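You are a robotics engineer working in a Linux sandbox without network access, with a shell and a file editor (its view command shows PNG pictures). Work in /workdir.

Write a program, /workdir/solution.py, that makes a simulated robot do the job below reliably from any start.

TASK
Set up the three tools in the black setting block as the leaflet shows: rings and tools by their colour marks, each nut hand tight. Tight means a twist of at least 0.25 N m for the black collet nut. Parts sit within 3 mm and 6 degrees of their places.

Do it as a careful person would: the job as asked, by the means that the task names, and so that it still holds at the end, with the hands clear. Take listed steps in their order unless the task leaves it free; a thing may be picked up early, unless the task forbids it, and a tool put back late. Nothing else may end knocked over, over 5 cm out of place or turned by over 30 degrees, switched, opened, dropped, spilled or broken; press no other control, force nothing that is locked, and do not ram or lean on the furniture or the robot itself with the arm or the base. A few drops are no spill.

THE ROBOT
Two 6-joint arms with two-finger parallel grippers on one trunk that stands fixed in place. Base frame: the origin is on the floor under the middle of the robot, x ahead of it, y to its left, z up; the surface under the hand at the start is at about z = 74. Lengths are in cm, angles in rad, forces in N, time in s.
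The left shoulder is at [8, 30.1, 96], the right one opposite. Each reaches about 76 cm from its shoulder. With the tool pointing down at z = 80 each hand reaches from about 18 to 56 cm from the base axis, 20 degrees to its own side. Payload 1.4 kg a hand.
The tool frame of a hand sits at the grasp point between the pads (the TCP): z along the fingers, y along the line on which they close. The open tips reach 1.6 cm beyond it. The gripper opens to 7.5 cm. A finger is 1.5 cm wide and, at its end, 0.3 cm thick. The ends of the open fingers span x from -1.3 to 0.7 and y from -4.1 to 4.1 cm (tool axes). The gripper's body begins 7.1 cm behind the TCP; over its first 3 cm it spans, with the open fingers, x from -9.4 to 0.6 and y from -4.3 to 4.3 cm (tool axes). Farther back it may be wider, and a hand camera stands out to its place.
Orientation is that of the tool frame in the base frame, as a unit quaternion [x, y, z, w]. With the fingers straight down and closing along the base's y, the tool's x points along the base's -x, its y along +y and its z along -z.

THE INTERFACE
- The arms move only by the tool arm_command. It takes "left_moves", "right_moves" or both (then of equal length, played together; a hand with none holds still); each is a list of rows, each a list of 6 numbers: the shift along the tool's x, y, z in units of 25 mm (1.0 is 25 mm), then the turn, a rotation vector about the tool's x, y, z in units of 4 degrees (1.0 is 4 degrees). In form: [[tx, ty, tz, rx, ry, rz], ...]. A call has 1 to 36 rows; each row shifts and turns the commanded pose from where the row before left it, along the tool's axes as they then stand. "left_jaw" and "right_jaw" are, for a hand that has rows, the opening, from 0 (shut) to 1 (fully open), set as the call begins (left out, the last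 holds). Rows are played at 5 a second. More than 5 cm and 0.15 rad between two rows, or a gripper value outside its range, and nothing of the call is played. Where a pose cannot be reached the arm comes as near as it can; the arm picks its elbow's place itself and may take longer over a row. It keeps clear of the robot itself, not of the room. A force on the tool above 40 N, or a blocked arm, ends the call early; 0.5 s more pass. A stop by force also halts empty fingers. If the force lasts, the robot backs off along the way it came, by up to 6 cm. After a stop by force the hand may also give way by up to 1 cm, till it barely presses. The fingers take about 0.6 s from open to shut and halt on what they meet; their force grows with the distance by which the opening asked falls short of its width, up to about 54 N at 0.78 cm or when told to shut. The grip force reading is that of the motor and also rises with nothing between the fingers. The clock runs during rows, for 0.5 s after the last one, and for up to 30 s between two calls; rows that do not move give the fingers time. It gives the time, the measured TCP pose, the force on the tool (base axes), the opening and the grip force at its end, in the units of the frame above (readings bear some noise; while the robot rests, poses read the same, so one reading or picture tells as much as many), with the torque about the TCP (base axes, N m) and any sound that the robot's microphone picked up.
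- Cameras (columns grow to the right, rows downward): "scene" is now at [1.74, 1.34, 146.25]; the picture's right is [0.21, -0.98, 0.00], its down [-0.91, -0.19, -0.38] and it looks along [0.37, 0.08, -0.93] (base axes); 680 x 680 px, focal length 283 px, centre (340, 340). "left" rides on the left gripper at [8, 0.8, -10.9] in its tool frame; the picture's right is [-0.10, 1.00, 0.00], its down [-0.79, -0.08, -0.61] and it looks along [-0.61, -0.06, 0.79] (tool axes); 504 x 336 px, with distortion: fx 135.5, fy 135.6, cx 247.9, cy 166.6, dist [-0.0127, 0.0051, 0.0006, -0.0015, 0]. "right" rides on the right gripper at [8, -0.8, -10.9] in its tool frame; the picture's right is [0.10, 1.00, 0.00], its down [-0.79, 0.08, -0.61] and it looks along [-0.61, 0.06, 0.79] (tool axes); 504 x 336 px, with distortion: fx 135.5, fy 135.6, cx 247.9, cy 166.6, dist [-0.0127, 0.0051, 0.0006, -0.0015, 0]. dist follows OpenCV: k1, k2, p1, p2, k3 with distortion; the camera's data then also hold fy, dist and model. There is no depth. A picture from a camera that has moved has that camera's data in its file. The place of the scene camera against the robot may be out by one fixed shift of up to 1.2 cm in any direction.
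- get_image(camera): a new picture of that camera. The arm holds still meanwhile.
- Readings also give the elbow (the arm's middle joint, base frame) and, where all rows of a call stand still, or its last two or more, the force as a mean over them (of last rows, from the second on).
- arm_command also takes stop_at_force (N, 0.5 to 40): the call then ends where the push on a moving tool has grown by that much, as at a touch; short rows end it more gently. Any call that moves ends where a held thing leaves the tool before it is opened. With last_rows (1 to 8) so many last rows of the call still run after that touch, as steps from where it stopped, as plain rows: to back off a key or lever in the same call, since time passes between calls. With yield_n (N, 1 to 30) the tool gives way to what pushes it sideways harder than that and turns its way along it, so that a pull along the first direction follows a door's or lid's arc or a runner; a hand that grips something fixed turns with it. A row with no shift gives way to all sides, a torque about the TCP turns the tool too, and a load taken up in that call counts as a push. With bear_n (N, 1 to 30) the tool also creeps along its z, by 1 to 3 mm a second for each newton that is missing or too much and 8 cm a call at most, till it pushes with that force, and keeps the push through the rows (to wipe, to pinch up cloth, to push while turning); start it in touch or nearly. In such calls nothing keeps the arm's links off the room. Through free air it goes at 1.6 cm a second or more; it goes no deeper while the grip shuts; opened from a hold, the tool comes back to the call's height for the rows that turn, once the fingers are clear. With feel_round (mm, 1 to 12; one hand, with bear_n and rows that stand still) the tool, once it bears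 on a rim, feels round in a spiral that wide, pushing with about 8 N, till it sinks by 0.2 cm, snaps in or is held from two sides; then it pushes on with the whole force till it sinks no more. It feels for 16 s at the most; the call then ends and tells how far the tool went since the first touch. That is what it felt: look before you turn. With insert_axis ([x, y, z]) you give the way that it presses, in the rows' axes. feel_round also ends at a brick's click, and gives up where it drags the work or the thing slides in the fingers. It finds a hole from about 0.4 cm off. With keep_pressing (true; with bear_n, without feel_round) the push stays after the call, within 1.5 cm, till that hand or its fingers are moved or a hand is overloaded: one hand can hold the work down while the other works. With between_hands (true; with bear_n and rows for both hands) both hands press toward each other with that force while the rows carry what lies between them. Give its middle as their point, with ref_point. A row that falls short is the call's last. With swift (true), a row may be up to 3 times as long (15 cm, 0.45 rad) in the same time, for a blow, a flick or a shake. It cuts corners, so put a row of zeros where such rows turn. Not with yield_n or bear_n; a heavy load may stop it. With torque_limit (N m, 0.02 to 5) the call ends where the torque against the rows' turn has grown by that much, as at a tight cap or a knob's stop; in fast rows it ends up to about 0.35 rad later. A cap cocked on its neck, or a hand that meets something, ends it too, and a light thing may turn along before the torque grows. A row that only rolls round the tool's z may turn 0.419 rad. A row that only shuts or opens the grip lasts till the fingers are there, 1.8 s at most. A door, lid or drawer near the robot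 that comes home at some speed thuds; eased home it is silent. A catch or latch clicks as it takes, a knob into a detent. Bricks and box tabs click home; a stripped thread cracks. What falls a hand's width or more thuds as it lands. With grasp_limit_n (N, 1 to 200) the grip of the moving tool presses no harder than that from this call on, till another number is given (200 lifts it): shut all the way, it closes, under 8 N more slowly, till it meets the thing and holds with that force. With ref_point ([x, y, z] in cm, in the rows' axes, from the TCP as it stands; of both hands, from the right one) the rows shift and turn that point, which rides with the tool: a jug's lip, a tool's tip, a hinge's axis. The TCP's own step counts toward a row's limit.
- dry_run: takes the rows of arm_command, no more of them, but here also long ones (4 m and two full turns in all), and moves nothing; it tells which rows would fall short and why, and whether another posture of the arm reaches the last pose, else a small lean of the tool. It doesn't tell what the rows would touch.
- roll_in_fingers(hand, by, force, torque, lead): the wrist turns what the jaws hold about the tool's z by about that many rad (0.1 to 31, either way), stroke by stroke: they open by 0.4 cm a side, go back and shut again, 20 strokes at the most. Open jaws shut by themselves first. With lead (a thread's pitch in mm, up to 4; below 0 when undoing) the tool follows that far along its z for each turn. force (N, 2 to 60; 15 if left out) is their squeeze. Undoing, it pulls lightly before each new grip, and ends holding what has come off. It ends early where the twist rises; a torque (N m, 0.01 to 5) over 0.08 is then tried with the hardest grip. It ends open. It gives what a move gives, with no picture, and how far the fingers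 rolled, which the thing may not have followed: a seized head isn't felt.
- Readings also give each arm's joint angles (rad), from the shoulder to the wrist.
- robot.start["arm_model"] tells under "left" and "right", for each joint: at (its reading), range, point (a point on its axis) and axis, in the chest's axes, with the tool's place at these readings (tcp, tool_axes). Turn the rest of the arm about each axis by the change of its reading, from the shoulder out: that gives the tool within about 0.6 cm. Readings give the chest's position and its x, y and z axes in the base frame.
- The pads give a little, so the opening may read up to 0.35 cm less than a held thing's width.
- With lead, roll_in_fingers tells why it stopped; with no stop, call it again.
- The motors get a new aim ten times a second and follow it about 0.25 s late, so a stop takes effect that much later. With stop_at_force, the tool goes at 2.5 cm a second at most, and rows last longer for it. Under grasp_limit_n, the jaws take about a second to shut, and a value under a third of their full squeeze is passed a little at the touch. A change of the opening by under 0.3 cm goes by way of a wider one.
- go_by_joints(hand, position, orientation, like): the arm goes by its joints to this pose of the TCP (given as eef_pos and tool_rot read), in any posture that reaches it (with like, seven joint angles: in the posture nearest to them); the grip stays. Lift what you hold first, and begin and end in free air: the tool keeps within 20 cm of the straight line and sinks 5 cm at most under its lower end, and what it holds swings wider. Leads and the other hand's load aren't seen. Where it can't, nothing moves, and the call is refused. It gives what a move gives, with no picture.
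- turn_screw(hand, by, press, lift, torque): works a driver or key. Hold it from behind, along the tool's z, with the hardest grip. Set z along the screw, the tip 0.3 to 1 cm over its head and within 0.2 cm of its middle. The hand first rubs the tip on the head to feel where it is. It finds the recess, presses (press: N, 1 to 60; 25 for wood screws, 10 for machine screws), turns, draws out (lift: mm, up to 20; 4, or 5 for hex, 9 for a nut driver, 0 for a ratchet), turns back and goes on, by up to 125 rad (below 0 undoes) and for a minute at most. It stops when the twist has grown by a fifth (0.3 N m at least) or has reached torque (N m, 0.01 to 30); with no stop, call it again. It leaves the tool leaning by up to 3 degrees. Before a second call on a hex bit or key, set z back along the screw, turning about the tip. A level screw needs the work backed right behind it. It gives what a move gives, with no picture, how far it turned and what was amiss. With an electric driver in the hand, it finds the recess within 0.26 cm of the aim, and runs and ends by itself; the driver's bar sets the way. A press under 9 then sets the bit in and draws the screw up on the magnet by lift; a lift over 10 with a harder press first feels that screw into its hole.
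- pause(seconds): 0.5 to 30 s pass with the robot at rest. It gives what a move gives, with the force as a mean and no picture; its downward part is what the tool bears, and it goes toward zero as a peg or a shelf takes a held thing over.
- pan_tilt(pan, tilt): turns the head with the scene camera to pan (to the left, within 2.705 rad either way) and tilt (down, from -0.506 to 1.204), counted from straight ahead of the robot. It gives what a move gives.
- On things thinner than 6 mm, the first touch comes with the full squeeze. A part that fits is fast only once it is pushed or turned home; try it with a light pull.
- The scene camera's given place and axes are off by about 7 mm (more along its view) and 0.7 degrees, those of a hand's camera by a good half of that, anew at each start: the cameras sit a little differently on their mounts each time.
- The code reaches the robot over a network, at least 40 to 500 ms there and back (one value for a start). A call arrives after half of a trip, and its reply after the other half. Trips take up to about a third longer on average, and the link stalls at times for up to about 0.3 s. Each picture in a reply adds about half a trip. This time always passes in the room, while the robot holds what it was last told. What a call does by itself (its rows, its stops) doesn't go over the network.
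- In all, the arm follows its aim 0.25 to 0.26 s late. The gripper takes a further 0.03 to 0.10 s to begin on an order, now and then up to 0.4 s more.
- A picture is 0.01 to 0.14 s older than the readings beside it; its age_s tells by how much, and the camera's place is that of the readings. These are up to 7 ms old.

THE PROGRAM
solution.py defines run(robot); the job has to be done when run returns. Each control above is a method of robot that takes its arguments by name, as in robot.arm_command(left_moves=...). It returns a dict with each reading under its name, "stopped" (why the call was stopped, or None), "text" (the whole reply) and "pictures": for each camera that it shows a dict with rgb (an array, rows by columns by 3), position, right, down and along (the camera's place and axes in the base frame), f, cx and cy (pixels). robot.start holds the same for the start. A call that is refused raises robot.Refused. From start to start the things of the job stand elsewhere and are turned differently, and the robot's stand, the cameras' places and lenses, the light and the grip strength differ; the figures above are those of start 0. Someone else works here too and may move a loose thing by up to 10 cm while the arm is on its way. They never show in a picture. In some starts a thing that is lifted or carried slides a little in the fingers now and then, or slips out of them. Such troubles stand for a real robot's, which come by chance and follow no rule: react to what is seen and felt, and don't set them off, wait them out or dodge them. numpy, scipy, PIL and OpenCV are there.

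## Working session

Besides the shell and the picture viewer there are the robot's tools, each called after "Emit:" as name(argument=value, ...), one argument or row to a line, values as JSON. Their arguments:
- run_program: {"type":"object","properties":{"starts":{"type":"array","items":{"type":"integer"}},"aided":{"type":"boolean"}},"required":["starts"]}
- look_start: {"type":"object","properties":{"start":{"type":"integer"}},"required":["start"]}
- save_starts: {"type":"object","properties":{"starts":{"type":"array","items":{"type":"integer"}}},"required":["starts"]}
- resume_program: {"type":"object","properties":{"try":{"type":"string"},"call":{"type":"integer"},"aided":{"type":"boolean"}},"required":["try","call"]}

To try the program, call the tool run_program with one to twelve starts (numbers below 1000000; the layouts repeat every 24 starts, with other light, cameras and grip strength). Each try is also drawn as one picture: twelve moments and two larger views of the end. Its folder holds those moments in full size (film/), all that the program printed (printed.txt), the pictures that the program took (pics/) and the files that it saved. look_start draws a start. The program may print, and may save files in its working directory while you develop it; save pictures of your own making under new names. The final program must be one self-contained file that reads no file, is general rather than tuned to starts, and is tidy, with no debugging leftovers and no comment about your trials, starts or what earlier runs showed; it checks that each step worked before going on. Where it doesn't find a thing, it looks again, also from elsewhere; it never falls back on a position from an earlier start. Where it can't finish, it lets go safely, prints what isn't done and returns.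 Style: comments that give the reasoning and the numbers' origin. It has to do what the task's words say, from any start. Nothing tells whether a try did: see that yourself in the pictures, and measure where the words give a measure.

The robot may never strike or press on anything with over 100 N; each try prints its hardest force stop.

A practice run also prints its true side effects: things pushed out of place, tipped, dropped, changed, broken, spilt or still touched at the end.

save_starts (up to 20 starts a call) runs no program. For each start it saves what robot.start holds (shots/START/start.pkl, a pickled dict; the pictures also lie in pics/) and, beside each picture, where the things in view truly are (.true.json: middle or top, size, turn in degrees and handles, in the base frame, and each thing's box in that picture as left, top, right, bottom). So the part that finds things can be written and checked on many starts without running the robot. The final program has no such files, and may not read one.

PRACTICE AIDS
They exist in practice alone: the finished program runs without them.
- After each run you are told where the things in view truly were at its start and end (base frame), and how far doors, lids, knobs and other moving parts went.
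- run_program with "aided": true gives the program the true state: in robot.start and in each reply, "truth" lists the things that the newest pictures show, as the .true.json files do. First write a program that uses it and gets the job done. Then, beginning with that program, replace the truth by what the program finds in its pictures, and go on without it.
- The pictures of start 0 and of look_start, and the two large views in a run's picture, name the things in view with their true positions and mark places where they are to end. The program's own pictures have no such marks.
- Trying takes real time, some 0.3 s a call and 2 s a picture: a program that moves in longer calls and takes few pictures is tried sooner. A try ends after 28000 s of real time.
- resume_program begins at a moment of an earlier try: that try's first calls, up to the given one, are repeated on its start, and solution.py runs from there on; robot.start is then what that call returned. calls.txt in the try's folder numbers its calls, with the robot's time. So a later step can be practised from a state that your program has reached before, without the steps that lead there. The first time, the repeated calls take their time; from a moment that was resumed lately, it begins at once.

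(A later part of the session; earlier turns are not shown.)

```bash
cd /workdir; cat src/e_bench.py
```

```text
# ---------------------------------------------------------------------------------------------
# What stands on the bench

class Part:
    def __init__(self, shape, T):
        self.shape, self.T = shape, T
        self.place, self.home = None, False   # the colour of the place where it sits, and whether right down
        self.turned, self.tight = 0.0, False  # of a nut
        self.found_anew = False               # it had been lost, and so may have fallen on its head

    def sit(self, place, seat, height):
        """Parts that are home are seen 0.15 cm high at the most; a chuck that rests on the lugs stands 0.5 cm high."""
        self.place, self.home = place, height < 0.28
        self.T = seat if self.home else raised(seat, height)

    @property
    def middle(self):
        return apply(self.T, self.shape.height / 2 * EZ)

    @property
    def done(self):
        return self.home and self.shape.colour in (None, self.place)


class Volume:
    """What the pictures show at each point of the space over the bench: the mean look of each material, and
    whether any of them sees bare wood through the point."""

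    X, Y, Z, STEP = np.arange(21.0, 88.0, 0.5), np.arange(-72.0, 72.0, 0.5), np.arange(0.5, 12.0, 1.0), 0.5

    def __init__(self, shots):
        self.shots = shots
        P = np.stack(np.meshgrid(self.X, self.Y, TABLE + self.Z, indexing="ij"), axis=-1).astype(np.float32)
        total, count = np.zeros(P.shape[:3] + (len(MATERIALS),), np.float32), np.zeros(P.shape[:3], np.float32)
        bare = np.zeros(P.shape[:3], np.float32)
        for shot in shots:
            sharpness = shot.focal[0] / np.linalg.norm(P - shot.C[:3, 3], axis=-1)
            near = (sharpness > 2.3) & ((P - shot.C[:3, 3]) @ shot.C[:3, 2] > 1.0)
            uv = shot.project(P[near])
            weight, look = shot.open_at(uv) * sharpness[near], sample(materials(shot), uv)
            total[near] += weight[:, None] * look
            count[near] += weight
            bare[near] = np.maximum(bare[near], look[:, -1] * (weight > 0))
        self.look = np.ascontiguousarray((total / np.maximum(count, 1.0)[..., None]).transpose(3, 2, 0, 1))
        self.covered = (count[..., 0] > 0) & ((bare[..., 0] < 0.5) | (self.look[-1, 0] < 0.2))

    def response(self, shape, rest):
        """For each place on the bench, how much more the part's surfaces show there than round about."""
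        material, depth = shape.first_hit(apply(inv(rest), (-25, 0, TABLE + 60)), rest[2, :3], shape.skin)
        P, material = apply(rest, shape.skin[abs(depth) < 0.15]), material[abs(depth) < 0.15]
        total, kinds = 0.0, {kind for kind in material[material > 0] if np.mean(material == kind) > 0.08 * lies(rest)}
        for kind in kinds:
            level = np.clip(P[material == kind, 2] - TABLE, 0, len(self.Z) - 1).astype(int)
            cell = np.round(P[material == kind, :2] / self.STEP).astype(int) + 16
            for z in set(level):
                kernel = np.zeros((33, 33), np.float32)
                np.add.at(kernel, tuple(cell[level == z].T), 1 / len(level) / len(kinds))
                total = total + cv2.filter2D(self.look[kind, z], -1, kernel)
        return total - cv2.GaussianBlur(total, (0, 0), 4.0)

    def proposals(self, shape, rests):
        """Poses at which the part may rest in one of these ways, the likeliest first."""
        responses = np.array([self.response(shape, rest) for rest in rests])
        best = responses.max(axis=0)
        peaks = np.argwhere((best == cv2.dilate(best, np.ones((7, 7)))) & (best > 0.03))
        return [shifted(rests[np.argmax(responses[:, i, j])], (self.X[i], self.Y[j], 0))
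                for i, j in sorted(peaks, key=lambda peak: -best[tuple(peak)])]

    def nearest(self, point):
        """The five pictures that show this point best."""
        return sorted((shot for shot in self.shots if shot.sees(point[None])[0]),
                      key=lambda shot: np.linalg.norm(point - shot.C[:3, 3]) / shot.focal[0])[:5]


def rests(shape, toppled):
    """Poses over the origin in which the part can rest on the bench."""
    if not toppled:
        return [pose(p=(TABLE + 0.5 * shape.slim) * EZ)]                # the tool stand's holes have a floor
    height, tilt, _ = shape.lying
    turned = attitude(np.radians(np.arange(0, 360, 22.5)), np.radians(180 - tilt))
    return [pose(R, (TABLE + height) * EZ - shape.height / 2 * R[:, 2] * (1, 1, 0)) for R in turned]


CELL, CORNER = 0.4, np.array([10.0, -85.0])
GRID = np.mgrid[CORNER[0]:95:CELL, CORNER[1]:85:CELL, 0:1][..., 0].transpose(1, 2, 0)


def cells(P):
    index = np.clip(np.round((P[..., :2] - CORNER) / CELL), 0, np.subtract(GRID.shape[:2], 1)).astype(int)
    return index[..., 0], index[..., 1]


class Space:
    """Distances from what stands on the bench, given its heights: one plan view for each level."""

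    LEVELS = np.r_[0:7:0.5, 7:21:1.0, 21:28:2.0].astype(np.float32)

    def __init__(self, height):
        self.away = CELL * np.dstack([cv2.distanceTransform(np.uint8(height <= low), cv2.DIST_L2, 5).clip(0, 99)
                                      for low in self.LEVELS[:-1]])

    def gap(self, T, balls):
        """The least clearance of these balls at each tool pose. Fingers may come 1 cm nearer to the bare bench."""
        P = apply(T, balls[:, :3]).astype(np.float32)
        z = P[..., 2] - TABLE
        squares = self.away[cells(P)] ** 2 + np.maximum(z[..., None] - self.LEVELS[1:], 0) ** 2
        return (np.minimum(np.sqrt(squares.min(axis=-1)), z + (balls[:, 3] < 0.9)) - balls[:, 3]).min(axis=-1)


class Bench:
    def __init__(self, origin):
        self.origin, self.parts = origin, []
        self.misses = []                      # parts that weren't there when the hand came for them
        self.fixed, self.clutter, self.first_clutter = None, None, None  # heights, as plan views

    def seat(self, shape, colour):
        """A part's pose in its place. The chuck's flats face the lugs, which stand ahead of and behind the bore."""
        return pose(about(2, np.pi / 2), self.origin + (0, BORE_Y[colour], shape.seat))

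    def stack(self, colour):
        return sorted((part for part in self.parts if part.place == colour), key=lambda part: STEPS.index(part.shape.step))

    def has(self, step, colour):
        return any(part.shape.step == step and part.done for part in self.stack(colour))

    def outline(self, eye):
        return bench_outline(self.origin, eye, [colour for colour in COLOURS if not self.stack(colour)])

    def furniture(self, shots):
        """Heights of the block, the leaflet, the leaflets of the work places on either side, and the robot's trunk."""
        def sheet(depth):
            return np.clip(depth * 26.5 / 14.6 + 0.5, 0, 26.5)

        leaflet = slide(leaflet_outline(), shots, self.origin + (11, 0, 0), (7, 12), np.radians(np.arange(-7.5, 8, 2.5)))
        x, y, _ = np.moveaxis(GRID - self.origin, -1, 0)
        depth, across, _ = np.moveaxis(apply(inv(leaflet), GRID), -1, 0)
        block, lugs = (abs(x) < 4.1) & (abs(y) < 14.5), (abs(x) > 2.4) & (abs((y + 5) % 10 - 5) < 1.9)
        return np.max([1.5 * ((abs(x) < 4.9) & (abs(y) < 16.5)), block * (4.0 + 1.4 * lugs),
                       sheet(depth) * (abs(across) < 21.2) * (depth < 19.5), sheet(x - 12) * (abs(y) > 54),
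                       30.0 * (GRID[..., 0] < 14.5) * (abs(GRID[..., 1]) < 22)], axis=0)

    def heights(self, parts):
        height = np.zeros(GRID.shape[:2], np.float32)
        for part in parts:
            P = apply(part.T, part.shape.skin)
            np.maximum.at(height, cells(P), P[:, 2] - TABLE)
        return cv2.morphologyEx(height, cv2.MORPH_CLOSE, np.ones((3, 3)))

    def space(self, without=(), built=False):
        """The room without these parts; `built`: as it will be once the chucks have their nuts on."""
        parts = [part for part in self.parts if part not in without]
        parts += [Part(shape, self.seat(shape, colour)) for shape in (CHUCK, NUT) for colour in COLOURS if built]
        return Space(np.max([self.fixed, self.clutter, self.heights(parts)], axis=0))

    def candidates(self, volume, shape, toppled):
        """The proposals in free places at which a part's outline fits, each with a rating. Parts rate 1.4 or more."""
        taken, found = np.maximum(self.fixed, self.heights(self.parts)), []
        taken = taken if toppled else cv2.dilate(taken, np.ones((3, 3)))
        if self.first_clutter is not None:    # the neighbours' things, and the stand, which may hold tools
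            taken += cv2.dilate(np.uint8(self.first_clutter > 3), np.ones((7, 7)))
            taken += toppled * cv2.dilate(self.first_clutter, np.ones((3, 3)))
        for T in volume.proposals(shape, rests(shape, toppled)):
            middle = apply(T, shape.height / 2 * EZ)
            if taken[cells(middle)] or not -24.5 < middle[0] - self.origin[0] < 33:
                continue
            shots, ways_round = volume.nearest(middle), [T, other_way_round(shape, T)] if toppled else [T]
            T, score = max((settled(shape, U, shots, 0.45) for U in ways_round), key=lambda fit: fit[1])
            found.append((T, score * (not toppled or shape.step != "tool" or shows_band(shape, T, shots))))
            enough = sum(score > 1.15 for _, score in found) >= self.lacking(shape)
            if len(found) >= (3 + 2 * self.lacking(shape) if enough else 30):
                break
        return [(score - self.doubt(Part(shape, T)), T) for T, score in found if score > 1]

    def doubt(self, part):
        """By how much a fit is rated down. The tapes and what lies beyond them give the best false fits, few
        parts topple, and what has misled before is likely to do so again."""
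        misses = sum(miss.shape is part.shape and np.linalg.norm(miss.middle - part.middle) < 3 for miss in self.misses)
        return 0.5 * (abs(part.T[1, 3] - self.origin[1]) > 37.5) + 0.3 * lies(part.T) + 0.4 * misses

    def miss(self, part):
        self.parts.remove(part)
        self.misses.append(part)

    def adopt(self, shape, candidates, least=-np.inf):
        """Take the best of these for the lacking parts of a shape, where no other part is."""
        for rating, T in sorted(candidates, key=lambda candidate: -candidate[0]):
            new = Part(shape, T)
            if rating > least and self.lacking(shape) and not any(
                    np.linalg.norm((new.middle - part.middle)[:2]) < 0.6 * (shape.radius + part.shape.radius) for part in self.parts):
                new.found_anew = self.first_clutter is not None
                self.parts.append(new)

    def find_seated(self, volume, shape):
        """Look for a part on top of the places that are ready for it."""
        for colour in COLOURS:
            seat = self.seat(shape, colour)
            if self.lacking(shape) and len(self.stack(colour)) == STEPS.index(shape.step):
                height, score = standing(shape, seat, volume.nearest(apply(seat, shape.height / 2 * EZ)))
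                if score > (0.15 if shape.step == "ring" else max(0.8 * shape.sure, 0.22)):     # a ring may hang askew
                    self.parts.append(Part(shape, seat))
                    self.parts[-1].sit(colour, seat, height)

    def lacking(self, shape):
        return (1 if shape.colour else 3) - sum(part.shape is shape for part in self.parts)

    def take_in(self, shots):
        """Find the loose parts, first where they are thought to be, and whatever else lies about."""
        if self.fixed is None:
            self.fixed = self.furniture(shots[::2])
        volume, loose = Volume(shots), [part for part in self.parts if not part.place]
        for part in loose:
            part.T, score = settled(part.shape, part.T, volume.nearest(part.middle), 0.3)
            if score < 1.15:
                self.parts.remove(part)
        first, shapes, standing_ones = self.first_clutter is None, sorted(SHAPES, key=lambda s: -s.height * s.radius), {}
        for shape in filter(self.lacking, shapes):
            standing_ones[shape] = self.candidates(volume, shape, toppled=False)
            self.adopt(shape, standing_ones[shape], -np.inf if first else 1.25)
        for shape in filter(self.lacking, shapes):                      # in the course of the work, parts may topple
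            self.find_seated(volume, shape)
            if self.lacking(shape) and not first:
                self.adopt(shape, standing_ones[shape] + self.candidates(volume, shape, toppled=True))
        self.clutter = self.unexplained(volume)
        self.first_clutter = self.clutter if first else self.first_clutter

    def unexplained(self, volume):
        """The heights of whatever else hides the wood. Between the tapes the tool stand, 3 cm high, is the
        tallest; the neighbouring work places have parts of up to 6.2 cm."""
        at = (GRID[..., :2] - (volume.X[0], volume.Y[0]))[..., ::-1] / volume.STEP
        covered = cv2.remap(np.uint8(volume.covered), at.astype(np.float32), None, cv2.INTER_NEAREST) > 0
        known = np.maximum(self.fixed, self.heights(part for part in self.parts if lies(part.T) or not part.shape.slim))
        x, y, _ = np.moveaxis(GRID - self.origin, -1, 0)
        covered &= (cv2.dilate(known, np.ones((5, 5))) == 0) & (abs(abs(y) - 41) > 1.5) & (x > -23)
        return cv2.morphologyEx(np.uint8(covered), cv2.MORPH_OPEN, np.ones((2, 2))) * np.where(abs(y) < 41, 3.0, 6.5)
```

```bash
cd /workdir; cat src/f_plan.py
```

```text
# ---------------------------------------------------------------------------------------------
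# Choosing grasps and ways

LEANS = np.radians(np.r_[0, 10, 18, 25, 30:66:3])
HEADINGS = np.radians(np.arange(-180, 180, 10))
CARRY_GAP = 2.2                               # cm; the tool strays by about 1 cm on the way


def clearance(arm, q, balls, space):
    """How far the hand's balls and the forearm, 9 cm thick at the most, are from other things in each posture."""
    forearm = space.gap(pose(p=arm.forearm(q)), np.array([[0, 0, 0, 4.5]]))
    return np.minimum(space.gap(arm.roughly(q), balls), forearm.min(axis=0))


def strain(arm, T, rise, space, opening):
    """A cost for each tool pose, also to be reached from `rise` above. It grows near the joints' ends, with a
    bent wrist and near other things. It is infinite where the pose can't be had or one finger is below the other."""
    level, costs = abs(T[..., 2, 1]) < 0.08, np.full(T.shape[:-2], np.inf)
    T = T[level]
    q = arm.joints(T)
    room = np.minimum(leeway(q), leeway(arm.joints(raised(T, rise))) + 0.03)
    gap = np.full(room.shape, -9.0)
    gap[room > 0.06] = clearance(arm, q[room > 0.06], hand_balls(arm.hand, opening), space)
    cost = (6 * np.maximum(0.35 - room, 0) + 4 * np.maximum(1.4 - gap, 0) ** 2
            + 0.5 * (q[..., 4] - np.pi / 2) ** 2 + 0.1 * q[..., 5] ** 2)
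    costs[level] = np.where(gap > -0.4, cost, np.inf)                  # the balls are oversize by that much
    return costs


def spins(shape):
    """The turns about its axis that leave a part the same, in steps of HEADINGS."""
    return (0, len(HEADINGS) // 2) if shape is CHUCK else range(len(HEADINGS))


def rise_over(shape, goal):
    """How high over its goal a part is brought before it is lowered."""
    return max(shape.gates[0] - shape.seat + 1.8, shape.hover) if goal[2, 3] > TABLE + 0.7 else shape.hover


def skewed(shape, T, skew):
    """A lying part's pose once pads that close askew have turned it about its waist."""
    waist = pose(p=shape.lying[2] * EZ)
    return nudged(T @ waist, np.r_[skew * EZ, 0, 0, 0]) @ inv(waist)


class Move:
    """One carry of a part: with which arm and grasp, to which pose, and to which colour's place (None: the bench)."""

    def __init__(self, cost, part, arm, grasp, goal, place):
        self.cost, self.part, self.arm, self.grasp, self.goal, self.place = cost, part, arm, grasp, goal, place
        self.skew, self.opening = 0.0, part.shape.opening
        self.widths = (part.shape.width - 0.5 * (part.shape is COLLET), part.shape.width)      # a collet tapers

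    def grip(self):
        """The tool's pose at the part."""
        return skewed(self.part.shape, self.part.T, self.skew) @ self.grasp


def cheapest(moves):
    return min(moves, key=lambda move: move.cost)


class Planner:
    """Rates the ways of taking one part from pose to pose, in the room that the other things leave.
    Its tables have an entry for each arm and grasp; the last axis runs round the part in steps of HEADINGS."""

    STOPOVER = 5.0                            # the cost of setting the part down and taking it anew

    def __init__(self, bench, arms, part):
        self.bench, self.arms, self.part, self.shape = bench, arms, part, part.shape
        self.grasps, self.spaces = self.all_grasps(), {}
        self.from_here = self.taking(part.T, part.place)
        for costs, arm in zip(self.from_here, arms):                    # what has failed is tried another way
            for G in arm.failed:
                costs += 2.0 * (np.abs(part.T @ self.grasps - G)[..., :3, :] < (0.45, 0.45, 0.45, 2.5)).all(axis=(-1, -2))

    def all_grasps(self):
        return self.shape.grasp(HEADINGS, LEANS[:, None])

    def space(self, place):
        if place not in self.spaces:
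            self.spaces[place] = self.bench.space([self.part] + (self.bench.stack(place) if place else []))
        return self.spaces[place]

    def table(self, T, space, rise, opening=None):
        """The strain of each arm and grasp, with the part at T."""
        return np.array([strain(arm, T @ self.grasps, rise, space, opening or self.shape.opening) for arm in self.arms])

    def taking(self, T, place):
        """At a lean of some 20 degrees the camera has both the part and the block in view. The more the
        hand leans, the more a heavy part bends the wrist."""
        return self.table(T, self.space(place), self.shape.hover) + (1 + self.shape.weight / 4) * (LEANS[:, None] - 0.35) ** 2

    def putting(self, T, place):
        """The strain at the best of the spins that the goal allows."""
        table = self.table(T, self.space(place), rise_over(self.shape, T))
        return np.min([np.roll(table, k, axis=-1) for k in spins(self.shape)], axis=0) + self.brink(T[0, 3])

    def move(self, costs, goal, place):
        arm, lean, heading = np.unravel_index(np.argmin(costs), costs.shape)
        return Move(costs.min(), self.part, self.arms[arm], self.grasps[lean, heading], goal, place)

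    def brink(self, x):
        """A cost for places within 12 cm of the bench's front edge, over which a part that topples may roll."""
        return 0.18 * np.maximum(self.bench.origin[0] - 12.5 - x, 0)

    def on_bench(self, poses, radius):
        """These poses (given over the origin), at up to eight free patches of that radius before the block."""
        x, y, _ = np.moveaxis(GRID, -1, 0)
        free = self.space(None).away[..., 0] * (x > self.bench.origin[0] + radius - 22) * (x < self.bench.origin[0])
        for k in range(8):
            at = np.unravel_index(np.argmax(np.minimum(free, radius + 4) - 0.06 * abs(y) - self.brink(x)), free.shape)
            if k == 0 or free[at] > radius + 2:
                yield from ((shifted(T, GRID[at]), None) for T in poses)
            free = free * (np.linalg.norm(GRID - GRID[at], axis=-1) > 6)

    def stood_up(self, turns):
        return self.on_bench(pose(about(2, np.radians(turns)), TABLE * EZ), self.shape.radius)

    def laid_down(self):
        return self.on_bench(rests(self.shape, toppled=True), max(self.shape.radius, self.shape.height / 2))

    def ends(self, colour):
        """The poses and places that this planner's grasps can take the part to."""
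        return [(self.bench.seat(self.shape, colour), colour)]

    def stopovers(self):
        """Where the part can wait for another grasp: on the bench, or, a tool, in an empty chuck."""
        if self.shape.step == "tool":
            yield from ((self.bench.seat(self.shape, colour), colour) for colour in COLOURS
                        if any(part.shape is NUT for part in self.bench.stack(colour)[-1:]))
        if not self.shape.slim:
            yield from self.stood_up([0, 60, -60] if self.shape is CHUCK else [0])

    def detour(self, colour):
        """The best move to a stopover on the way to this colour's place."""
        last = np.min([self.putting(*end) for end in self.ends(colour)], axis=0)
        moves = [self.move(last + np.inf, None, None)]
        for T, place in self.stopovers():
            costs = self.from_here + self.putting(T, place) + self.STOPOVER
            if place != colour and costs.min() < cheapest(moves).cost:
                moves.append(self.move(costs + (self.taking(T, place) + last).min(), T, place))
        return cheapest(moves)

    def toward(self, colour):
        """The next move toward this colour's place."""
        direct = cheapest(self.move(self.from_here + self.putting(*end), *end) for end in self.ends(colour))
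        if self.part.place and self.shape.step == "ring":               # if it hangs askew, it falls flat on the bench
            direct.cost += 20
        return direct if direct.cost < self.STOPOVER + 1 else cheapest([direct, self.detour(colour)])

    def walled_in(self):
        """Whether the chucks, once set up, will be in the way of taking this part."""
        now, later = (self.table(self.part.T, self.bench.space([self.part], built), self.shape.hover) for built in (False, True))
        return later.min() > now.min() + 3


class Righter(Planner):
    """For a part that lies on its side. It is taken across its waist and stood up by turning the hand; where
    the wrist can't turn that way, it is first laid down another way round. The pads may close askew and
    turn it as they do."""

    SLANTS = np.radians(np.tile(np.arange(40, 141, 10), 2))             # of the fingers against the part's axis
    SKEWS = np.radians([0, 15, -15, 30, -30, 45, -45])

    def __init__(self, bench, arms, part):
        super().__init__(bench, arms, part)
        self.here = self.askew(part.T)

    def all_grasps(self):
        either_way = about(2, np.repeat((0, np.pi), len(self.SLANTS) // 2))     # the camera toward its foot or its head
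        return pose(about(2, HEADINGS)) @ self.shape.side_grasp(attitude(0.0, self.SLANTS) @ either_way)[:, None]

    def span(self, skew):
        """The opening at which the fingers, 1.8 cm wide there, just pass the part."""
        return 2 * self.shape.radius / np.cos(skew) + 1.8 * np.tan(abs(skew))

    def askew(self, T):
        return np.array([self.table(skewed(self.shape, T, skew), self.space(None), self.shape.hover, min(self.span(skew) + 1.6, OPEN))
                         + 3 * skew ** 2 for skew in self.SKEWS if self.span(skew) < OPEN - 1.1])

    def taking(self, T, place):
        return self.askew(T).min(axis=0)

    def putting(self, T, place):
        steep = np.where(self.SLANTS < 1.6, 4 * np.maximum(self.SLANTS - 1.05, 0) ** 2, np.inf)
        return super().putting(T, place) + (0 if lies(T) else steep[:, None])

    def move(self, costs, goal, place):
        move, shape = super().move(costs, goal, place), self.shape
        move.skew = self.SKEWS[np.argmin(self.here.reshape(len(self.here), -1)[:, np.argmin(costs)])]
        move.opening = min(self.span(move.skew) + 1.6, OPEN)
        if shape is CHUCK:                    # its waist is the flange
            move.widths = (2 * shape.flats, 2 * shape.radius)
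        return move

    def ends(self, colour):
        """A chuck is stood on the bench first: the fingers would meet the lugs, and its flats have yet to be seen."""
        return list(self.stood_up(np.arange(-90, 90, 30))) if self.shape is CHUCK else super().ends(colour)

    def stopovers(self):
        return self.laid_down()


class Tipper(Planner):
    """For a part that stands on its head: it is taken like a standing one, and laid on its side."""

    def all_grasps(self):
        return pose(about(1, np.pi), self.shape.height * EZ) @ super().all_grasps()

    def ends(self, colour):
        return list(self.laid_down())

    def stopovers(self):
        return ()


def planner_for(bench, arms, part):
    return (Righter if lies(part.T) else Planner if part.T[2, 2] > 0 else Tipper)(bench, arms, part)


def next_move(bench, arms, step):
    """The move to make next in this step of the leaflet, or None when the step is done."""
    todo = [colour for colour in COLOURS if not bench.has(step, colour)]
    if not todo:
        return None
    empty = [colour for colour in COLOURS if not bench.stack(colour)]
    if empty:                                 # what stands behind the block is fetched while it still can be
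        for part in sorted(bench.parts, key=lambda part: part.shape is CHUCK):
            planner = planner_for(bench, arms, part) if not part.place and part.T[0, 3] > bench.origin[0] else None
            if planner and planner.walled_in():
                move = cheapest(map(planner.toward, empty)) if part.shape is CHUCK else planner.detour(part.shape.colour or "yellow")
                if np.isfinite(move.cost):
                    return move
    planners = [planner_for(bench, arms, part) for part in bench.parts if part.shape.step == step and not part.done]
    moves = {(i, j): planner.toward(colour) for i, planner in enumerate(planners)
             for j, colour in enumerate(todo)
             if planner.shape.colour in (None, colour) and all(part.done or part is planner.part for part in bench.stack(colour))}
    costs = np.full((len(planners), len(todo)), 999.0)
    for pair, move in moves.items():
        costs[pair] = min(move.cost, 99)
    shared_out = [moves[pair] for pair in zip(*linear_sum_assignment(costs)) if costs[pair] < 99]
    if not shared_out:
        raise Trouble("no %s in sight and reach for the %s place" % (step, todo[0]))
    # A tool that has to wait in another's chuck goes first, and on from there at once.
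    return min(shared_out, key=lambda move: move.cost - 50 * any(
        place not in (None, move.part.shape.colour or place) for place in (move.place, move.part.place)))


def paced(arm, vias):
    """Rows of readings through the vias: at most 3.2 cm and 0.1 rad a row, with corners and ends rounded off."""
    rows = [vias[0]] * 5
    for a, b in zip(vias, vias[1:]):
        T = arm.roughly(np.linspace(a, b, 9))
        way = np.linalg.norm(np.diff(T[:, :3, 3], axis=0), axis=1).max()
        turn = np.linalg.norm(rotvec(T[1:, :3, :3] @ T[:-1, :3, :3].swapaxes(1, 2)), axis=1).max()
        rows += list(np.linspace(a, b, int(np.ceil(max(8 * way / 3.2, 8 * turn / 0.1, np.abs(b - a).max() / 0.13))) + 1)[1:])
    rows = np.array(rows + [vias[-1]] * 4)
    return sum(weight * rows[k:len(rows) - 4 + k] for k, weight in enumerate((0.1, 0.25, 0.3, 0.25, 0.1)))[1:]


def drawn_in(arm, T, inward=0.0, room=0.1):
    """The posture for a pose that is drawn toward the shoulder by `inward`, or further till it leaves the
    joints that much room. None where that can't be had."""
    toward = (SHOULDER[arm.hand] - T[:3, 3]) * (1, 1, 0)
    options = arm.joints(shifted(T, np.outer(inward + np.arange(0, 14, 1.0), toward / np.linalg.norm(toward))))
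    good = leeway(options) > room
    return options[np.argmax(good)] if good.any() else None


def lifted(arm, q, height, inward):
    """The posture with the tool brought up to this height and drawn in; q itself where that can't be had."""
    T = arm.roughly(q)
    higher = drawn_in(arm, raised(T, max(height - T[2, 3], 0)), inward, min(0.1, leeway(q) - 0.01))
    return q if higher is None else higher


def lowest_way(arm, start, goal, space, balls):
    """The vias of the lowest way up, across and down between two postures that keeps clear. Near its ends,
    where things may be closer anyway, the clearance only has to grow. None where there is no such way."""
    lowest, best = min(arm.roughly(start)[2, 3], arm.roughly(goal)[2, 3]), (-1.0, None)
    for inward in (0, 7, 15):
        for height in np.arange(lowest, max(112, lowest + 1), 2.0):
            vias = [start, lifted(arm, start, height, inward), lifted(arm, goal, height, inward), goal]
            rows = np.vstack([start, paced(arm, vias)])
            q = np.linspace(rows[:-1], rows[1:], 3, axis=1).reshape(-1, 6)
            gap, P = clearance(arm, q, balls, space), arm.roughly(q)[:, :3, 3]
            wanted = np.minimum(*(gap[k] - 0.4 + 0.25 * np.linalg.norm(P - P[k], axis=1) for k in (0, -1)))
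            spare = (gap - np.minimum(wanted, CARRY_GAP)).min()
            if spare >= 0:
                return vias
            best = max(best, (spare, vias), key=lambda way: way[0])
    return best[1]


def find_way(arm, goal, space, balls):
    """Rows from the arm's posture to the goal posture. The farther a part falls, the farther it bounces, so it
    is carried low, and raised only beside its goal."""
    start, G = arm.wanted, arm.roughly(goal)
    ways, low = [lowest_way(arm, start, goal, space, balls)], arm.roughly(start)[2, 3]
    for beside in 11.0 * ring_of(8)[2:7] if arm.part else ():
        q = arm.joints(shifted(G, beside + np.outer(np.arange(low - G[2, 3], 3.0, 2.0), EZ)))
        q = q[leeway(q) > 0.1]
        for stage in q[clearance(arm, q, balls, space) > CARRY_GAP + 0.4][:1] if len(q) else ():
            there, on = lowest_way(arm, start, stage, space, balls), lowest_way(arm, stage, goal, space, balls)
            if there and on:                  # both end over the stage, so there is no need to go down to it
                ways.append(there[:3] + on[1:])
    ways = [paced(arm, vias) for vias in ways if vias]
    if not ways:
        raise Trouble("no clear way for the %s arm" % arm.hand)
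    return min(ways, key=lambda rows: np.sum((arm.roughly(rows)[:, 2, 3] - min(low, G[2, 3]) + 3.0) ** 2))


def best_stroke(arms, foot, space, leans):
    """The arm, the lean, and the first and last heading with which a nut can be turned furthest at a time."""
    strokes = []
    for arm in arms:
        grips = shifted(NUT.grasp(HEADINGS, leans[:, None]), foot)
        for lean, costs in zip(leans, strain(arm, grips, 0.5, space, NUT.opening)):
            for k in range(len(HEADINGS)):
                n = int(np.cumprod(costs[k:k + 19] < 2.6).sum())
                if n > 3:
                    strokes.append((n - 2 * costs[k:k + n].mean(), arm, lean, HEADINGS[k + n - 1], HEADINGS[k]))
    if not strokes:
        raise Trouble("no arm can turn the nut")
    return max(strokes, key=lambda stroke: stroke[0])[1:]
```

```bash
cd /workdir; cat src/g_rig.py
```

```text
# ---------------------------------------------------------------------------------------------
# Moving and looking

def hand_pose(hand, x, y, z, heading, lean):
    """A tool pose, given for the left hand in cm and degrees and mirrored for the right."""
    return pose(attitude(np.radians(heading) * SIDE[hand], np.radians(lean)), (x, y * SIDE[hand], z))


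FACING_WALL, PARKED = (46, 48, 114, 25, 72), (38, 62, 112, 45, 60)
# Six views of its half of the bench for each hand, high enough to clear the tallest tool. The right hand takes
# each row of three in reverse, so that the hands stay 58 cm apart.
VIEWS = (((34, 52, 100, 30, 8), (32, 30, 100, 0, 8), (34, 10, 100, -30, 8)),
         ((52, 8, 100, -15, 27), (56, 30, 100, 0, 27), (52, 50, 100, 10, 27)))
PRELOAD = np.array([0.007, 0.012, 0.012, 0.012, 0.01, 0.01])           # rad; about the joints' play


class Rig:
    def __init__(self, robot):
        self.robot, self.reply = robot, robot.start
        self.arms = [Arm(hand, robot.start) for hand in HANDS]
        self.bench = None

    def take(self, reply):
        self.reply = reply
        for arm in self.arms:
            arm.read(reply)

    def play(self, routes, jaw=None, free=True, **options):
        """Play routes of joint readings, keyed by arm. In free air the joints' friction is learnt anew.
        A stop is trouble, unless a torque limit asks for it and the nut holds or slips in the fingers."""
        routes = {arm: list(route) for arm, route in routes.items()}
        while any(routes.values()):
            paths = {arm: arm.commands(route) for arm, route in routes.items()}
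            for arm, path in paths.items():
                poses = np.array(path + path[-1:] * (max(map(len, paths.values())) - len(path)))
                steps, arm.aim = inv(poses[:-1]) @ poses[1:], poses[-1]
                options[arm.hand + "_moves"] = np.c_[steps[:, :3, 3] / 2.5, np.degrees(rotvec(steps[:, :3, :3])) / 4].tolist()
                if jaw is not None:
                    options[arm.hand + "_jaw"] = float(np.clip(jaw / OPEN, 0, 1))
            try:
                self.take(self.robot.arm_command(**options))
                stopped = next((key for key in self.reply if "out of reach" in key), self.reply["stopped"])
            except self.robot.Refused as refusal:
                stopped = "refused: %s" % refusal
            if stopped and "torque_limit" in options and ("torque" in stopped or "left the tool" in stopped):
                for arm in self.arms:                                   # both are now told to stay as they stand
                    arm.aim, arm.wanted, arm.exerted = reading(self.reply, arm.hand), arm.q, np.zeros(3)
                return
            if stopped:
                self.regain()
                raise Trouble(stopped)
        for arm in routes if free else ():
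            if np.linalg.norm(difference(arm.true(arm.wanted), arm.true())[3:]) > 3.0:      # it trails by 1.5 cm at most
                self.regain()
                raise Trouble("the %s hand has met something" % arm.hand)
            arm.feel_friction()

    def by_joints(self, arm, T):
        """Command a pose in one move. Tells whether the robot took the order."""
        try:
            self.take(self.robot.go_by_joints(
                hand=arm.hand, position=T[:3, 3].tolist(), like=np.insert(arm.q, 2, 0).tolist(),
                orientation=Rotation.from_matrix(T[:3, :3]).as_quat().tolist()))
        except self.robot.Refused:
            return False
        arm.aim = T
        return True

    def regain(self):
        """Rows count from the pose last commanded, and after a stop that is known only roughly. Sending each
        arm to where it stands, or failing that a little out and up, makes it known again."""
        for arm in self.arms:
            arm.force = arm.exerted = arm.force * (arm.opening > 0.3)
            arm.aim, arm.wanted = reading(self.reply, arm.hand), arm.q
            any(self.by_joints(arm, T) for T in shifted(arm.target(0.0), np.outer((0, 3), EX + EZ)))
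            arm.wanted = arm.q

    def wait(self, arm, rows, **options):
        self.play({arm: [arm.wanted] * rows}, free=False, **options)

    def go(self, arm, *goals, step=1.5, **options):
        """Straight on through the goals (true poses), slowing down at the last."""
        poses = [arm.true(arm.wanted)]
        for T in goals:
            poses += between(poses[-1], T, step, 0.085)
        d = difference(poses[-2], poses[-1])
        self.play({arm: arm.route(poses[1:-1] + [nudged(poses[-1], d * share) for share in (0.35, 0.08, 0.0)])}, **options)

    def lift(self, arm, T):
        """A short way up to T. An arm that ends a call of rows 0.21 rad behind its command counts as blocked,
        and far out it trails that much when it has lifted a chuck. There it goes by its joints."""
        q = arm.route([T])[0]
        if np.abs(arm.stretch(q, arm.force)).sum() < 0.14 or T[2, 3] < arm.true()[2, 3]:
            return self.go(arm, T, step=1.0, free=False)
        arm.way, arm.wanted, arm.exerted = np.sign(q - arm.wanted), q, arm.force
        stopped = self.reply["stopped"] if self.by_joints(arm, arm.target(arm.way)) else "the lift was refused"
        if stopped:
            self.regain()
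            raise Trouble(stopped)

    def creep(self, arm, T, tolerance=np.inf):
        """Come to T with each joint arriving from the side from which it will go on downward. That way
        the friction acts alike each time, and the tool comes to rest within about 0.6 mm."""
        way = np.where(arm.joints(raised(T, -2)) < arm.joints(T), -1.0, 1.0)
        for _ in range(4):
            q = arm.route([T])[0]
            self.play({arm: [q - share * way * PRELOAD for share in (1, 1, 0.9, 0.55, 0.25, 0.07, 0)]})
            if np.linalg.norm(difference(T, arm.true())[3:] * (1, 1, 0.5)) < tolerance:
                break

    def swing(self, *poses):
        """Both arms at once, high over the bench."""
        goals = {arm: drawn_in(arm, hand_pose(arm.hand, *T)) for arm, T in zip(self.arms, poses)}
        self.play({arm: paced(arm, [arm.wanted, q]) for arm, q in goals.items() if q is not None}, OPEN)

    def travel(self, arm, T, jaw=None):
        """To a pose by a clear way, with the other arm parked."""
        other = self.arms[arm is self.arms[0]]
        if np.linalg.norm(T[:3, 3] - hand_pose(arm.hand, *PARKED)[:3, 3]) > 1:
            self.park(other)
        balls = hand_balls(arm.hand, max(arm.opening, jaw or 0))
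        if arm.part:
            skin = apply(arm.hold, arm.part.shape.skin[::len(arm.part.shape.skin) // 100 + 1])
            balls = np.vstack([balls, np.c_[skin, np.full(len(skin), 0.1)]])
        self.play({arm: find_way(arm, arm.route([T])[0], self.bench.space([arm.part]), balls)}, jaw)

    def park(self, arm):
        T = hand_pose(arm.hand, *PARKED)
        if np.linalg.norm(arm.true()[:3, 3] - T[:3, 3]) > 5:
            self.travel(arm, T)

    def picture(self, camera):
        return Shot(self.robot.get_image(camera=camera)["pictures"][camera])

    def locate(self, shot, prior):
        """Fit a picture to the bench, leaving out what the parts hide. See `fit_camera`."""
        shot = shot.without(apply(part.T, part.shape.skin[::5]) for part in self.bench.parts)
        return fit_camera(shot, self.bench.outline(shot.C[:3, 3]), shot.C, prior)

    def look(self, arm, again=True):
        """A picture by this hand's camera. The arm learns from it where it truly is."""
        shot = self.picture(arm.hand)
        arm.read_off(shot)
        shot.C, prior = arm.camera()
        shot = shot.without(apply(arm.true(), P) for P in hand_pieces(arm.opening))
        shot.balance()
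        if arm.part:
            arm.part.T = arm.true() @ arm.hold
        x, covariance, share = self.locate(shot, prior)
        shot.located = share > 0.35
        if shot.located:
            # The arm's own belief went into the fit; take it out again, or it would count twice.
            wide = np.linalg.inv(np.linalg.inv(covariance) - 0.96 * np.linalg.inv(prior))
            arm.learn(nudged(shot.C, wide @ np.linalg.solve(covariance, x)), wide)
            shot.C = arm.camera()[0]
        elif again:                           # the hand may still be swaying, which the readings don't show
            self.take(self.robot.pause(seconds=2.0))
            return self.look(arm, again=False)
        return shot

    def begin(self):
        """Find the block, and measure how each hand's camera sits by the dark fingers against the plain wall."""
        self.swing(FACING_WALL, FACING_WALL)
        for arm in self.arms:
            shot = self.picture(arm.hand)
            shot.image /= np.median(shot.image)
            prior = np.diag([0.005] * 3 + [0.45] * 3) ** 2
            arm.mount = nudged(arm.mount, fit_camera(shot, hand_outline(arm.hand, arm.opening), arm.mount, prior)[0])
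        self.robot.pan_tilt(pan=0.0, tilt=1.0)

    def survey(self, variant=0):
        """Look the whole bench over, from raised hands. Each variant moves the hands' views by a few cm."""
        scene = self.picture("scene")
        scene.balance()
        self.bench = self.bench or Bench(find_block(scene))
        scene.C = nudged(scene.C, self.locate(scene, np.diag([0.015] * 3 + [1.5] * 3) ** 2)[0])
        shots, shift = [scene], ((0, 0, 0, 0, 0), (5, -6, -2, -10, 8), (-2, 5, -2, 10, 0))[variant % 3]
        for row in VIEWS:
            for left, right in zip(row, row[::-1]):
                self.swing(np.add(left, shift), np.add(right, shift))
                shots += [shot for shot in map(self.look, self.arms) if shot.located]
        self.bench.take_in(shots)
```

```bash
cd /workdir; cat src/h_job.py
```

```text
# ---------------------------------------------------------------------------------------------
# The job

THREAD = np.radians(1460)                     # a nut runs down 0.6 cm in this turn, after dropping 0.2 cm onto its thread
# The torque reading holds up to 0.15 N m of the joints' friction, so this leaves 0.4 for the 0.25 asked.
TIGHT = 0.55
ATTEMPTS = 22                                 # each slip or surprise costs one
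# Parts find their way in from 0.3 cm off. One that catches is tried again by that much ahead or aside, and
# further along the view, which is the least sure way.
PECKS = ((0, 0), (-0.3, 0), (0.3, 0), (0, 0.3), (0, -0.3), (-0.6, 0), (0.6, 0))


class Job(Rig):
    def see_again(self, arm, part):
        """Fit a part anew from over it; where that is unsure, as behind the block, also from 7 cm higher."""
        fits, over = [settled(part.shape, part.T, [self.look(arm)], 0.35)], arm.wanted
        if fits[0][1] < 1:
            self.play({arm: paced(arm, [over, lifted(arm, over, arm.true()[2, 3] + 7, 0)])})
            fits.append(settled(part.shape, part.T, [self.look(arm)], 0.35))
            self.play({arm: paced(arm, [arm.wanted, over])})
        T, score = max(fits, key=lambda fit: fit[1])
        if score < (1.0 if part.shape is CHUCK else 0.7):               # a chuck's evidence is faint anyway
            self.bench.miss(part)
            raise Trouble("the %s isn't where it was seen" % part.shape.name)
        return T

    def fetch(self, move):
        """Take the part. Returns False where it stands a little otherwise than planned for."""
        arm, part, shape = move.arm, move.part, move.part.shape
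        arm.failed.append(move.grip())        # till it has worked
        self.travel(arm, raised(move.grip(), shape.hover), move.opening)
        self.creep(arm, raised(move.grip(), shape.hover))
        if part.place and shape is not CHUCK:
            self.look(arm)
        else:
            before, part.T = part.T, self.see_again(arm, part)
            d = difference(part.T, before)
            if np.linalg.norm(d[3:]) > 1.0 or np.linalg.norm(d[:3]) > 0.25:
                arm.failed.pop()
                return False
            part.T = shifted(part.T, -np.clip(d[3:] / 2, -0.15, 0.15))  # within 0.3 cm, the survey is as good a guide
        G = move.grip()
        self.go(arm, raised(G, shape.hover - 0.7), G)
        short = np.linalg.norm(difference(G, arm.true())[3:])
        if short > 1.3:                       # friction leaves it 0.6 cm short at most
            raise Trouble("the fingers have come down on something by the %s" % shape.name)
        if short > 0.25:
            self.creep(arm, G, 0.2)
        self.wait(arm, 8, jaw=0, grasp_limit_n=shape.squeeze)
        arm.widths = move.widths
        if not arm.holds(0.45):
            self.bench.miss(part)
            raise Trouble("the fingers missed the %s" % shape.name)
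        arm.failed.pop()
        # A collet looks much the same either way round, but its head reads 2.35 cm between the pads and its foot 1.95.
        if shape is COLLET and part.found_anew and not part.place and (arm.opening < 2.18) == (part.T[2, 2] > -0.7):
            part.T = other_way_round(shape, part.T)
            self.let_go(arm, shape)
            return False
        part.T = skewed(shape, part.T, move.skew)
        arm.part, arm.hold, arm.taken = part, centred(inv(arm.true()) @ part.T), (part.T, part.place, arm.true())
        arm.force, part.place, part.home = shape.weight * EZ, None, False
        self.lift(arm, raised(G, rise_over(shape, part.T)))
        return True

    def check_hold(self, arm):
        if not arm.holds(0.6):
            raise Trouble("the %s has slipped from the fingers" % arm.part.shape.name)

    def bring(self, arm, goal, place):
        """Carry the part to over its goal, and see there how it lies in the fingers. Returns the goal, turned
        about its axis to where the arm has the least strain."""
        shape, rise = arm.part.shape, rise_over(arm.part.shape, goal)
        goals = spun(goal, HEADINGS[list(spins(shape))])
        space = self.bench.space([arm.part] + (self.bench.stack(place) if place else []))
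        self.check_hold(arm)
        costs = strain(arm, goals @ inv(arm.hold), rise, space, shape.opening)
        if np.isinf(costs.min()):
            raise Trouble("the %s can't be put down as it is held" % shape.name)
        goal = goals[np.argmin(costs)]
        over = raised(goal @ inv(arm.hold), rise)
        self.travel(arm, over)
        self.creep(arm, over)
        self.check_hold(arm)
        shot = self.look(arm)
        arm.hold = in_hand(shape, arm.true(), arm.hold, shot)
        return goal

    def sink(self, arm, aim, height):
        """Lower the part to this height over the aim, and tell how high it has stayed. The soft arm trails by
        up to 0.4 cm, and presses only 8 N for each cm."""
        try:
            self.go(arm, raised(aim @ inv(arm.hold), height), step=0.6, free=False)
        except Trouble as trouble:
            if "blocked" not in str(trouble):   # far out, the sag under a chuck may pass for that, and only sets it down
                raise
        self.check_hold(arm)
        return (arm.true() @ arm.hold)[2, 3] - aim[2, 3]

    def enter(self, arm, aim, gate, free):
        """Get the part past a height at which it may catch. Where it does, it is lifted and tried a little
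        aside. Creeping takes room, so it is only done while the part is free. Returns the aim that has worked, or None."""
        across = arm.true()[:3, 1] * (1, 1, 0)
        for ahead, aside in PECKS:
            entry = shifted(aim, ahead * np.cross(across, EZ) + aside * across)
            self.lift(arm, raised(entry @ inv(arm.hold), gate + 0.7))
            if free:
                self.creep(arm, raised(entry @ inv(arm.hold), gate + 0.5), 0.12)
            height = self.sink(arm, entry, gate - 1.0)
            if gate - 0.55 < height < gate - 0.3:                       # friction alone may hold it back that much
                height = self.sink(arm, entry, gate - 1.4)
            if height <= gate - 0.55:
                return entry
        return None

    def lower(self, arm, goal, place):
        """Lower the part gate by gate, and tell whether it can be let go. Past the first gate it can't
        stray any more, and often finds its way home better without the fingers."""
        shape, aim = arm.part.shape, goal
        into_stand = [2.5] if shape.slim and not lies(goal) else []
        for k, gate in enumerate([gate - shape.seat for gate in shape.gates] if place else into_stand):
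            aim = self.enter(arm, aim, gate, free=k == 0)
            if aim is None and k == 0:
                self.lift(arm, raised(goal @ inv(arm.hold), rise_over(shape, goal)))
            if aim is None:
                return k > 0
        # The fingertips would reach the chuck's nose before a collet is home; it drops the last 0.5 cm.
        end = 0.5 if place and shape is COLLET else -0.1
        # A chuck's turn is seen to within 0.1 rad, and from 0.06 on its flange stays on the lugs.
        twists = (0, 0.1, -0.1, 0.16, -0.16) if place and shape is CHUCK else (0,)
        for twist, urge in [(0, 0)] + [(twist, 0.4) for twist in twists]:
            if self.sink(arm, spun(aim, twist), end - urge) < end + 0.45:
                break
        return True

    def let_go(self, arm, shape):
        """Hand the weight over, let the arm's springs relax so that it doesn't jump, open, and rise."""
        arm.force = np.zeros(3)
        self.go(arm, arm.true(), free=False)
        self.wait(arm, 3, jaw=arm.widths[1] + 2)
        arm.part = None
        self.go(arm, raised(arm.true(), shape.hover))

    def inspect(self, part, shot):
        """See that a part is in its place, and how high. One that isn't there has to be found anew."""
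        seat = self.bench.seat(part.shape, part.place)
        height, score = standing(part.shape, seat, [shot])
        if score < 0.6 * part.shape.sure:     # the part underneath hides some of its outline
            self.bench.parts.remove(part)
            raise Trouble("the %s isn't in the %s place" % (part.shape.name, part.place))
        part.sit(part.place, seat, height)

    def put(self, arm, goal, place):
        part = arm.part
        if not any(self.lower(arm, self.bring(arm, goal, place), place) for _ in range(2)):
            if place and part.shape is NUT and part.found_anew:         # the wrong way round, it stays on the collet
                T, origin, G = arm.taken
                arm.hold, arm.taken = arm.hold @ inv(T) @ other_way_round(NUT, T), (other_way_round(NUT, T), origin, G)
            raise Trouble("the %s doesn't go home" % part.shape.name)
        part.T, part.place = goal, place
        self.let_go(arm, part.shape)
        if place:
            self.inspect(part, self.look(arm))

    def tighten(self, nut):
        """Run the nut down stroke by stroke, the hand circling it, then twist it tight."""
        stack = self.bench.stack(nut.place)
        # Round a tool, the gripper's body clears the tip from a lean of 40 degrees on.
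        leans = LEANS[(LEANS > 0.7) | (stack[-1] is nut)]
        arm, lean, first, last = best_stroke(self.arms, nut.T[:3, 3], self.bench.space(stack), leans[leans < 1.0])

        def grip(heading):
            sunk = 0.2 + 0.6 * min(nut.turned / THREAD, 1.0)
            return shifted(NUT.grasp(heading, lean), self.bench.seat(NUT, nut.place)[:3, 3] - sunk * EZ)

        def circle(start, end, pause, **options):
            headings = np.linspace(start, end, int(abs(end - start) / 0.125) + 2)[1:]
            self.play({arm: [arm.wanted] * pause + arm.route([grip(h) for h in headings] + [grip(end)])}, **options)

        def heading_now():
            return np.arctan2(-arm.true()[0, 1], arm.true()[1, 1])

        def torque():
            return self.reply[arm.hand + "_ft_torque"][2]

        back, start = pose(p=-5 * EZ), (first + last) / 2 + 0.25
        self.travel(arm, grip(start) @ back, NUT.opening)
        self.look(arm)
        self.go(arm, grip(start))
        snug, nut.tight = nut.turned > THREAD, False
        while not nut.tight and nut.turned < 2 * THREAD:
            # To run it down, 0.6 cm short of the nut's width gives some 40 N, which slips before harm is done.
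            self.wait(arm, 4, jaw=0 if snug else NUT.width - 0.6, grasp_limit_n=200)
            if abs(arm.opening - NUT.width) > 0.45:
                raise Trouble("the fingers missed the nut")
            if snug:
                for heading in start - 0.05 * np.arange(1, 15):         # the torque grows by 0.13 N m a step
                    self.play({arm: arm.route([grip(heading)] * 2)}, free=False)
                    nut.tight = torque() > TIGHT
                    if nut.tight:
                        break
            else:
                arm.force = (-1.0 if nut.turned else -3.0) * EZ         # a light push makes the thread catch
                circle(start, last, 0, free=False, torque_limit=0.25)
            snug, arm.force = not snug and (self.reply["stopped"] or torque() > 0.22), np.zeros(3)
            nut.turned += start - heading_now()
            if snug or nut.tight:
                self.go(arm, nudged(arm.true(), np.r_[0.07 * EZ, 0, 0, 0]), free=False)     # unwind before opening
            start = (first + last) / 2 + 0.25 if snug or nut.tight else first
            circle(heading_now(), start, 3, jaw=NUT.opening)
        self.go(arm, grip(start) @ back)
        self.regain()
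        nut.tight = nut.tight and nut.turned > 0.85 * THREAD            # any sooner, it has only jammed
        if not nut.tight:
            raise Trouble("the %s nut doesn't get tight" % nut.place)
        nut.T = raised(self.bench.seat(NUT, nut.place), -0.8)
        if stack[-1] is not nut:
            self.inspect(stack[-1], self.look(arm))

    def put_back(self, arm):
        """Return the part to where it was taken from. If need be, the hand just goes back to where it took it."""
        part, (T, place, G) = arm.part, arm.taken
        try:
            self.put(arm, T, place)
        except Trouble:
            if arm.part and arm.opening > 0.3:
                self.travel(arm, raised(G, rise_over(part.shape, T)))
                self.go(arm, G, step=0.6, free=False)
                self.let_go(arm, part.shape)

    def withdraw(self):
        """Empty the hands, and park them."""
        for arm in self.arms:
            if arm.part and arm.opening > 0.3:
                self.put_back(arm)
            if arm.part or arm.opening < OPEN - 0.5:
                lost, arm.part, arm.force = arm.part, None, np.zeros(3)
                self.bench.parts = [part for part in self.bench.parts if part is not lost]
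                self.wait(arm, 3, jaw=arm.opening + 2)
            if arm.true()[2, 3] < TABLE + 15:   # a part that has slipped may stand or lie anywhere near
                self.play({arm: paced(arm, [arm.wanted, lifted(arm, arm.wanted, TABLE + 16, 0)])})
            self.park(arm)

    def do(self, step):
        """One step of the leaflet, for all three places."""
        for _ in range(12):
            for nut in self.bench.parts:
                if nut.shape is NUT and nut.done and not nut.tight:
                    self.tighten(nut)
            move = next_move(self.bench, self.arms, step)
            if move is None:
                return
            if self.fetch(move):
                self.put(move.arm, move.goal, move.place)
        raise Trouble("the %ss don't get to their places" % step)

    def work(self, attempt):
        """Look at how things stand, and do whatever of the leaflet is left."""
        if self.bench:
            self.withdraw()
        else:
            self.begin()
        self.survey(attempt)
        for step in STEPS:
            self.do(step)
        for nut in self.bench.parts:          # a collet chuck is tightened with the tool in: make sure of each
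            if nut.shape is NUT:
                self.tighten(nut)

    def undone(self):
        """What is left to do, in words."""
        if not self.bench:
            return ["everything"]
        return (["the %s of the %s place" % (step, colour) for colour in COLOURS for step in STEPS
                 if not self.bench.has(step, colour)]
                + ["tightening the %s nut" % nut.place for nut in self.bench.parts
                   if nut.shape is NUT and nut.done and not nut.tight])


def run(robot):
    job = Job(robot)
    for attempt in range(ATTEMPTS):
        try:
            job.work(attempt)
            if not job.undone():
                break
        except Trouble as trouble:
            print("Looking again:", trouble)
    for _ in range(3):
        try:
            job.withdraw()
            break
        except Trouble as trouble:
            print("Withdrawing again:", trouble)
    print("Not done: " + ", ".join(job.undone()) if job.undone() else "All three tools are set up.")
```

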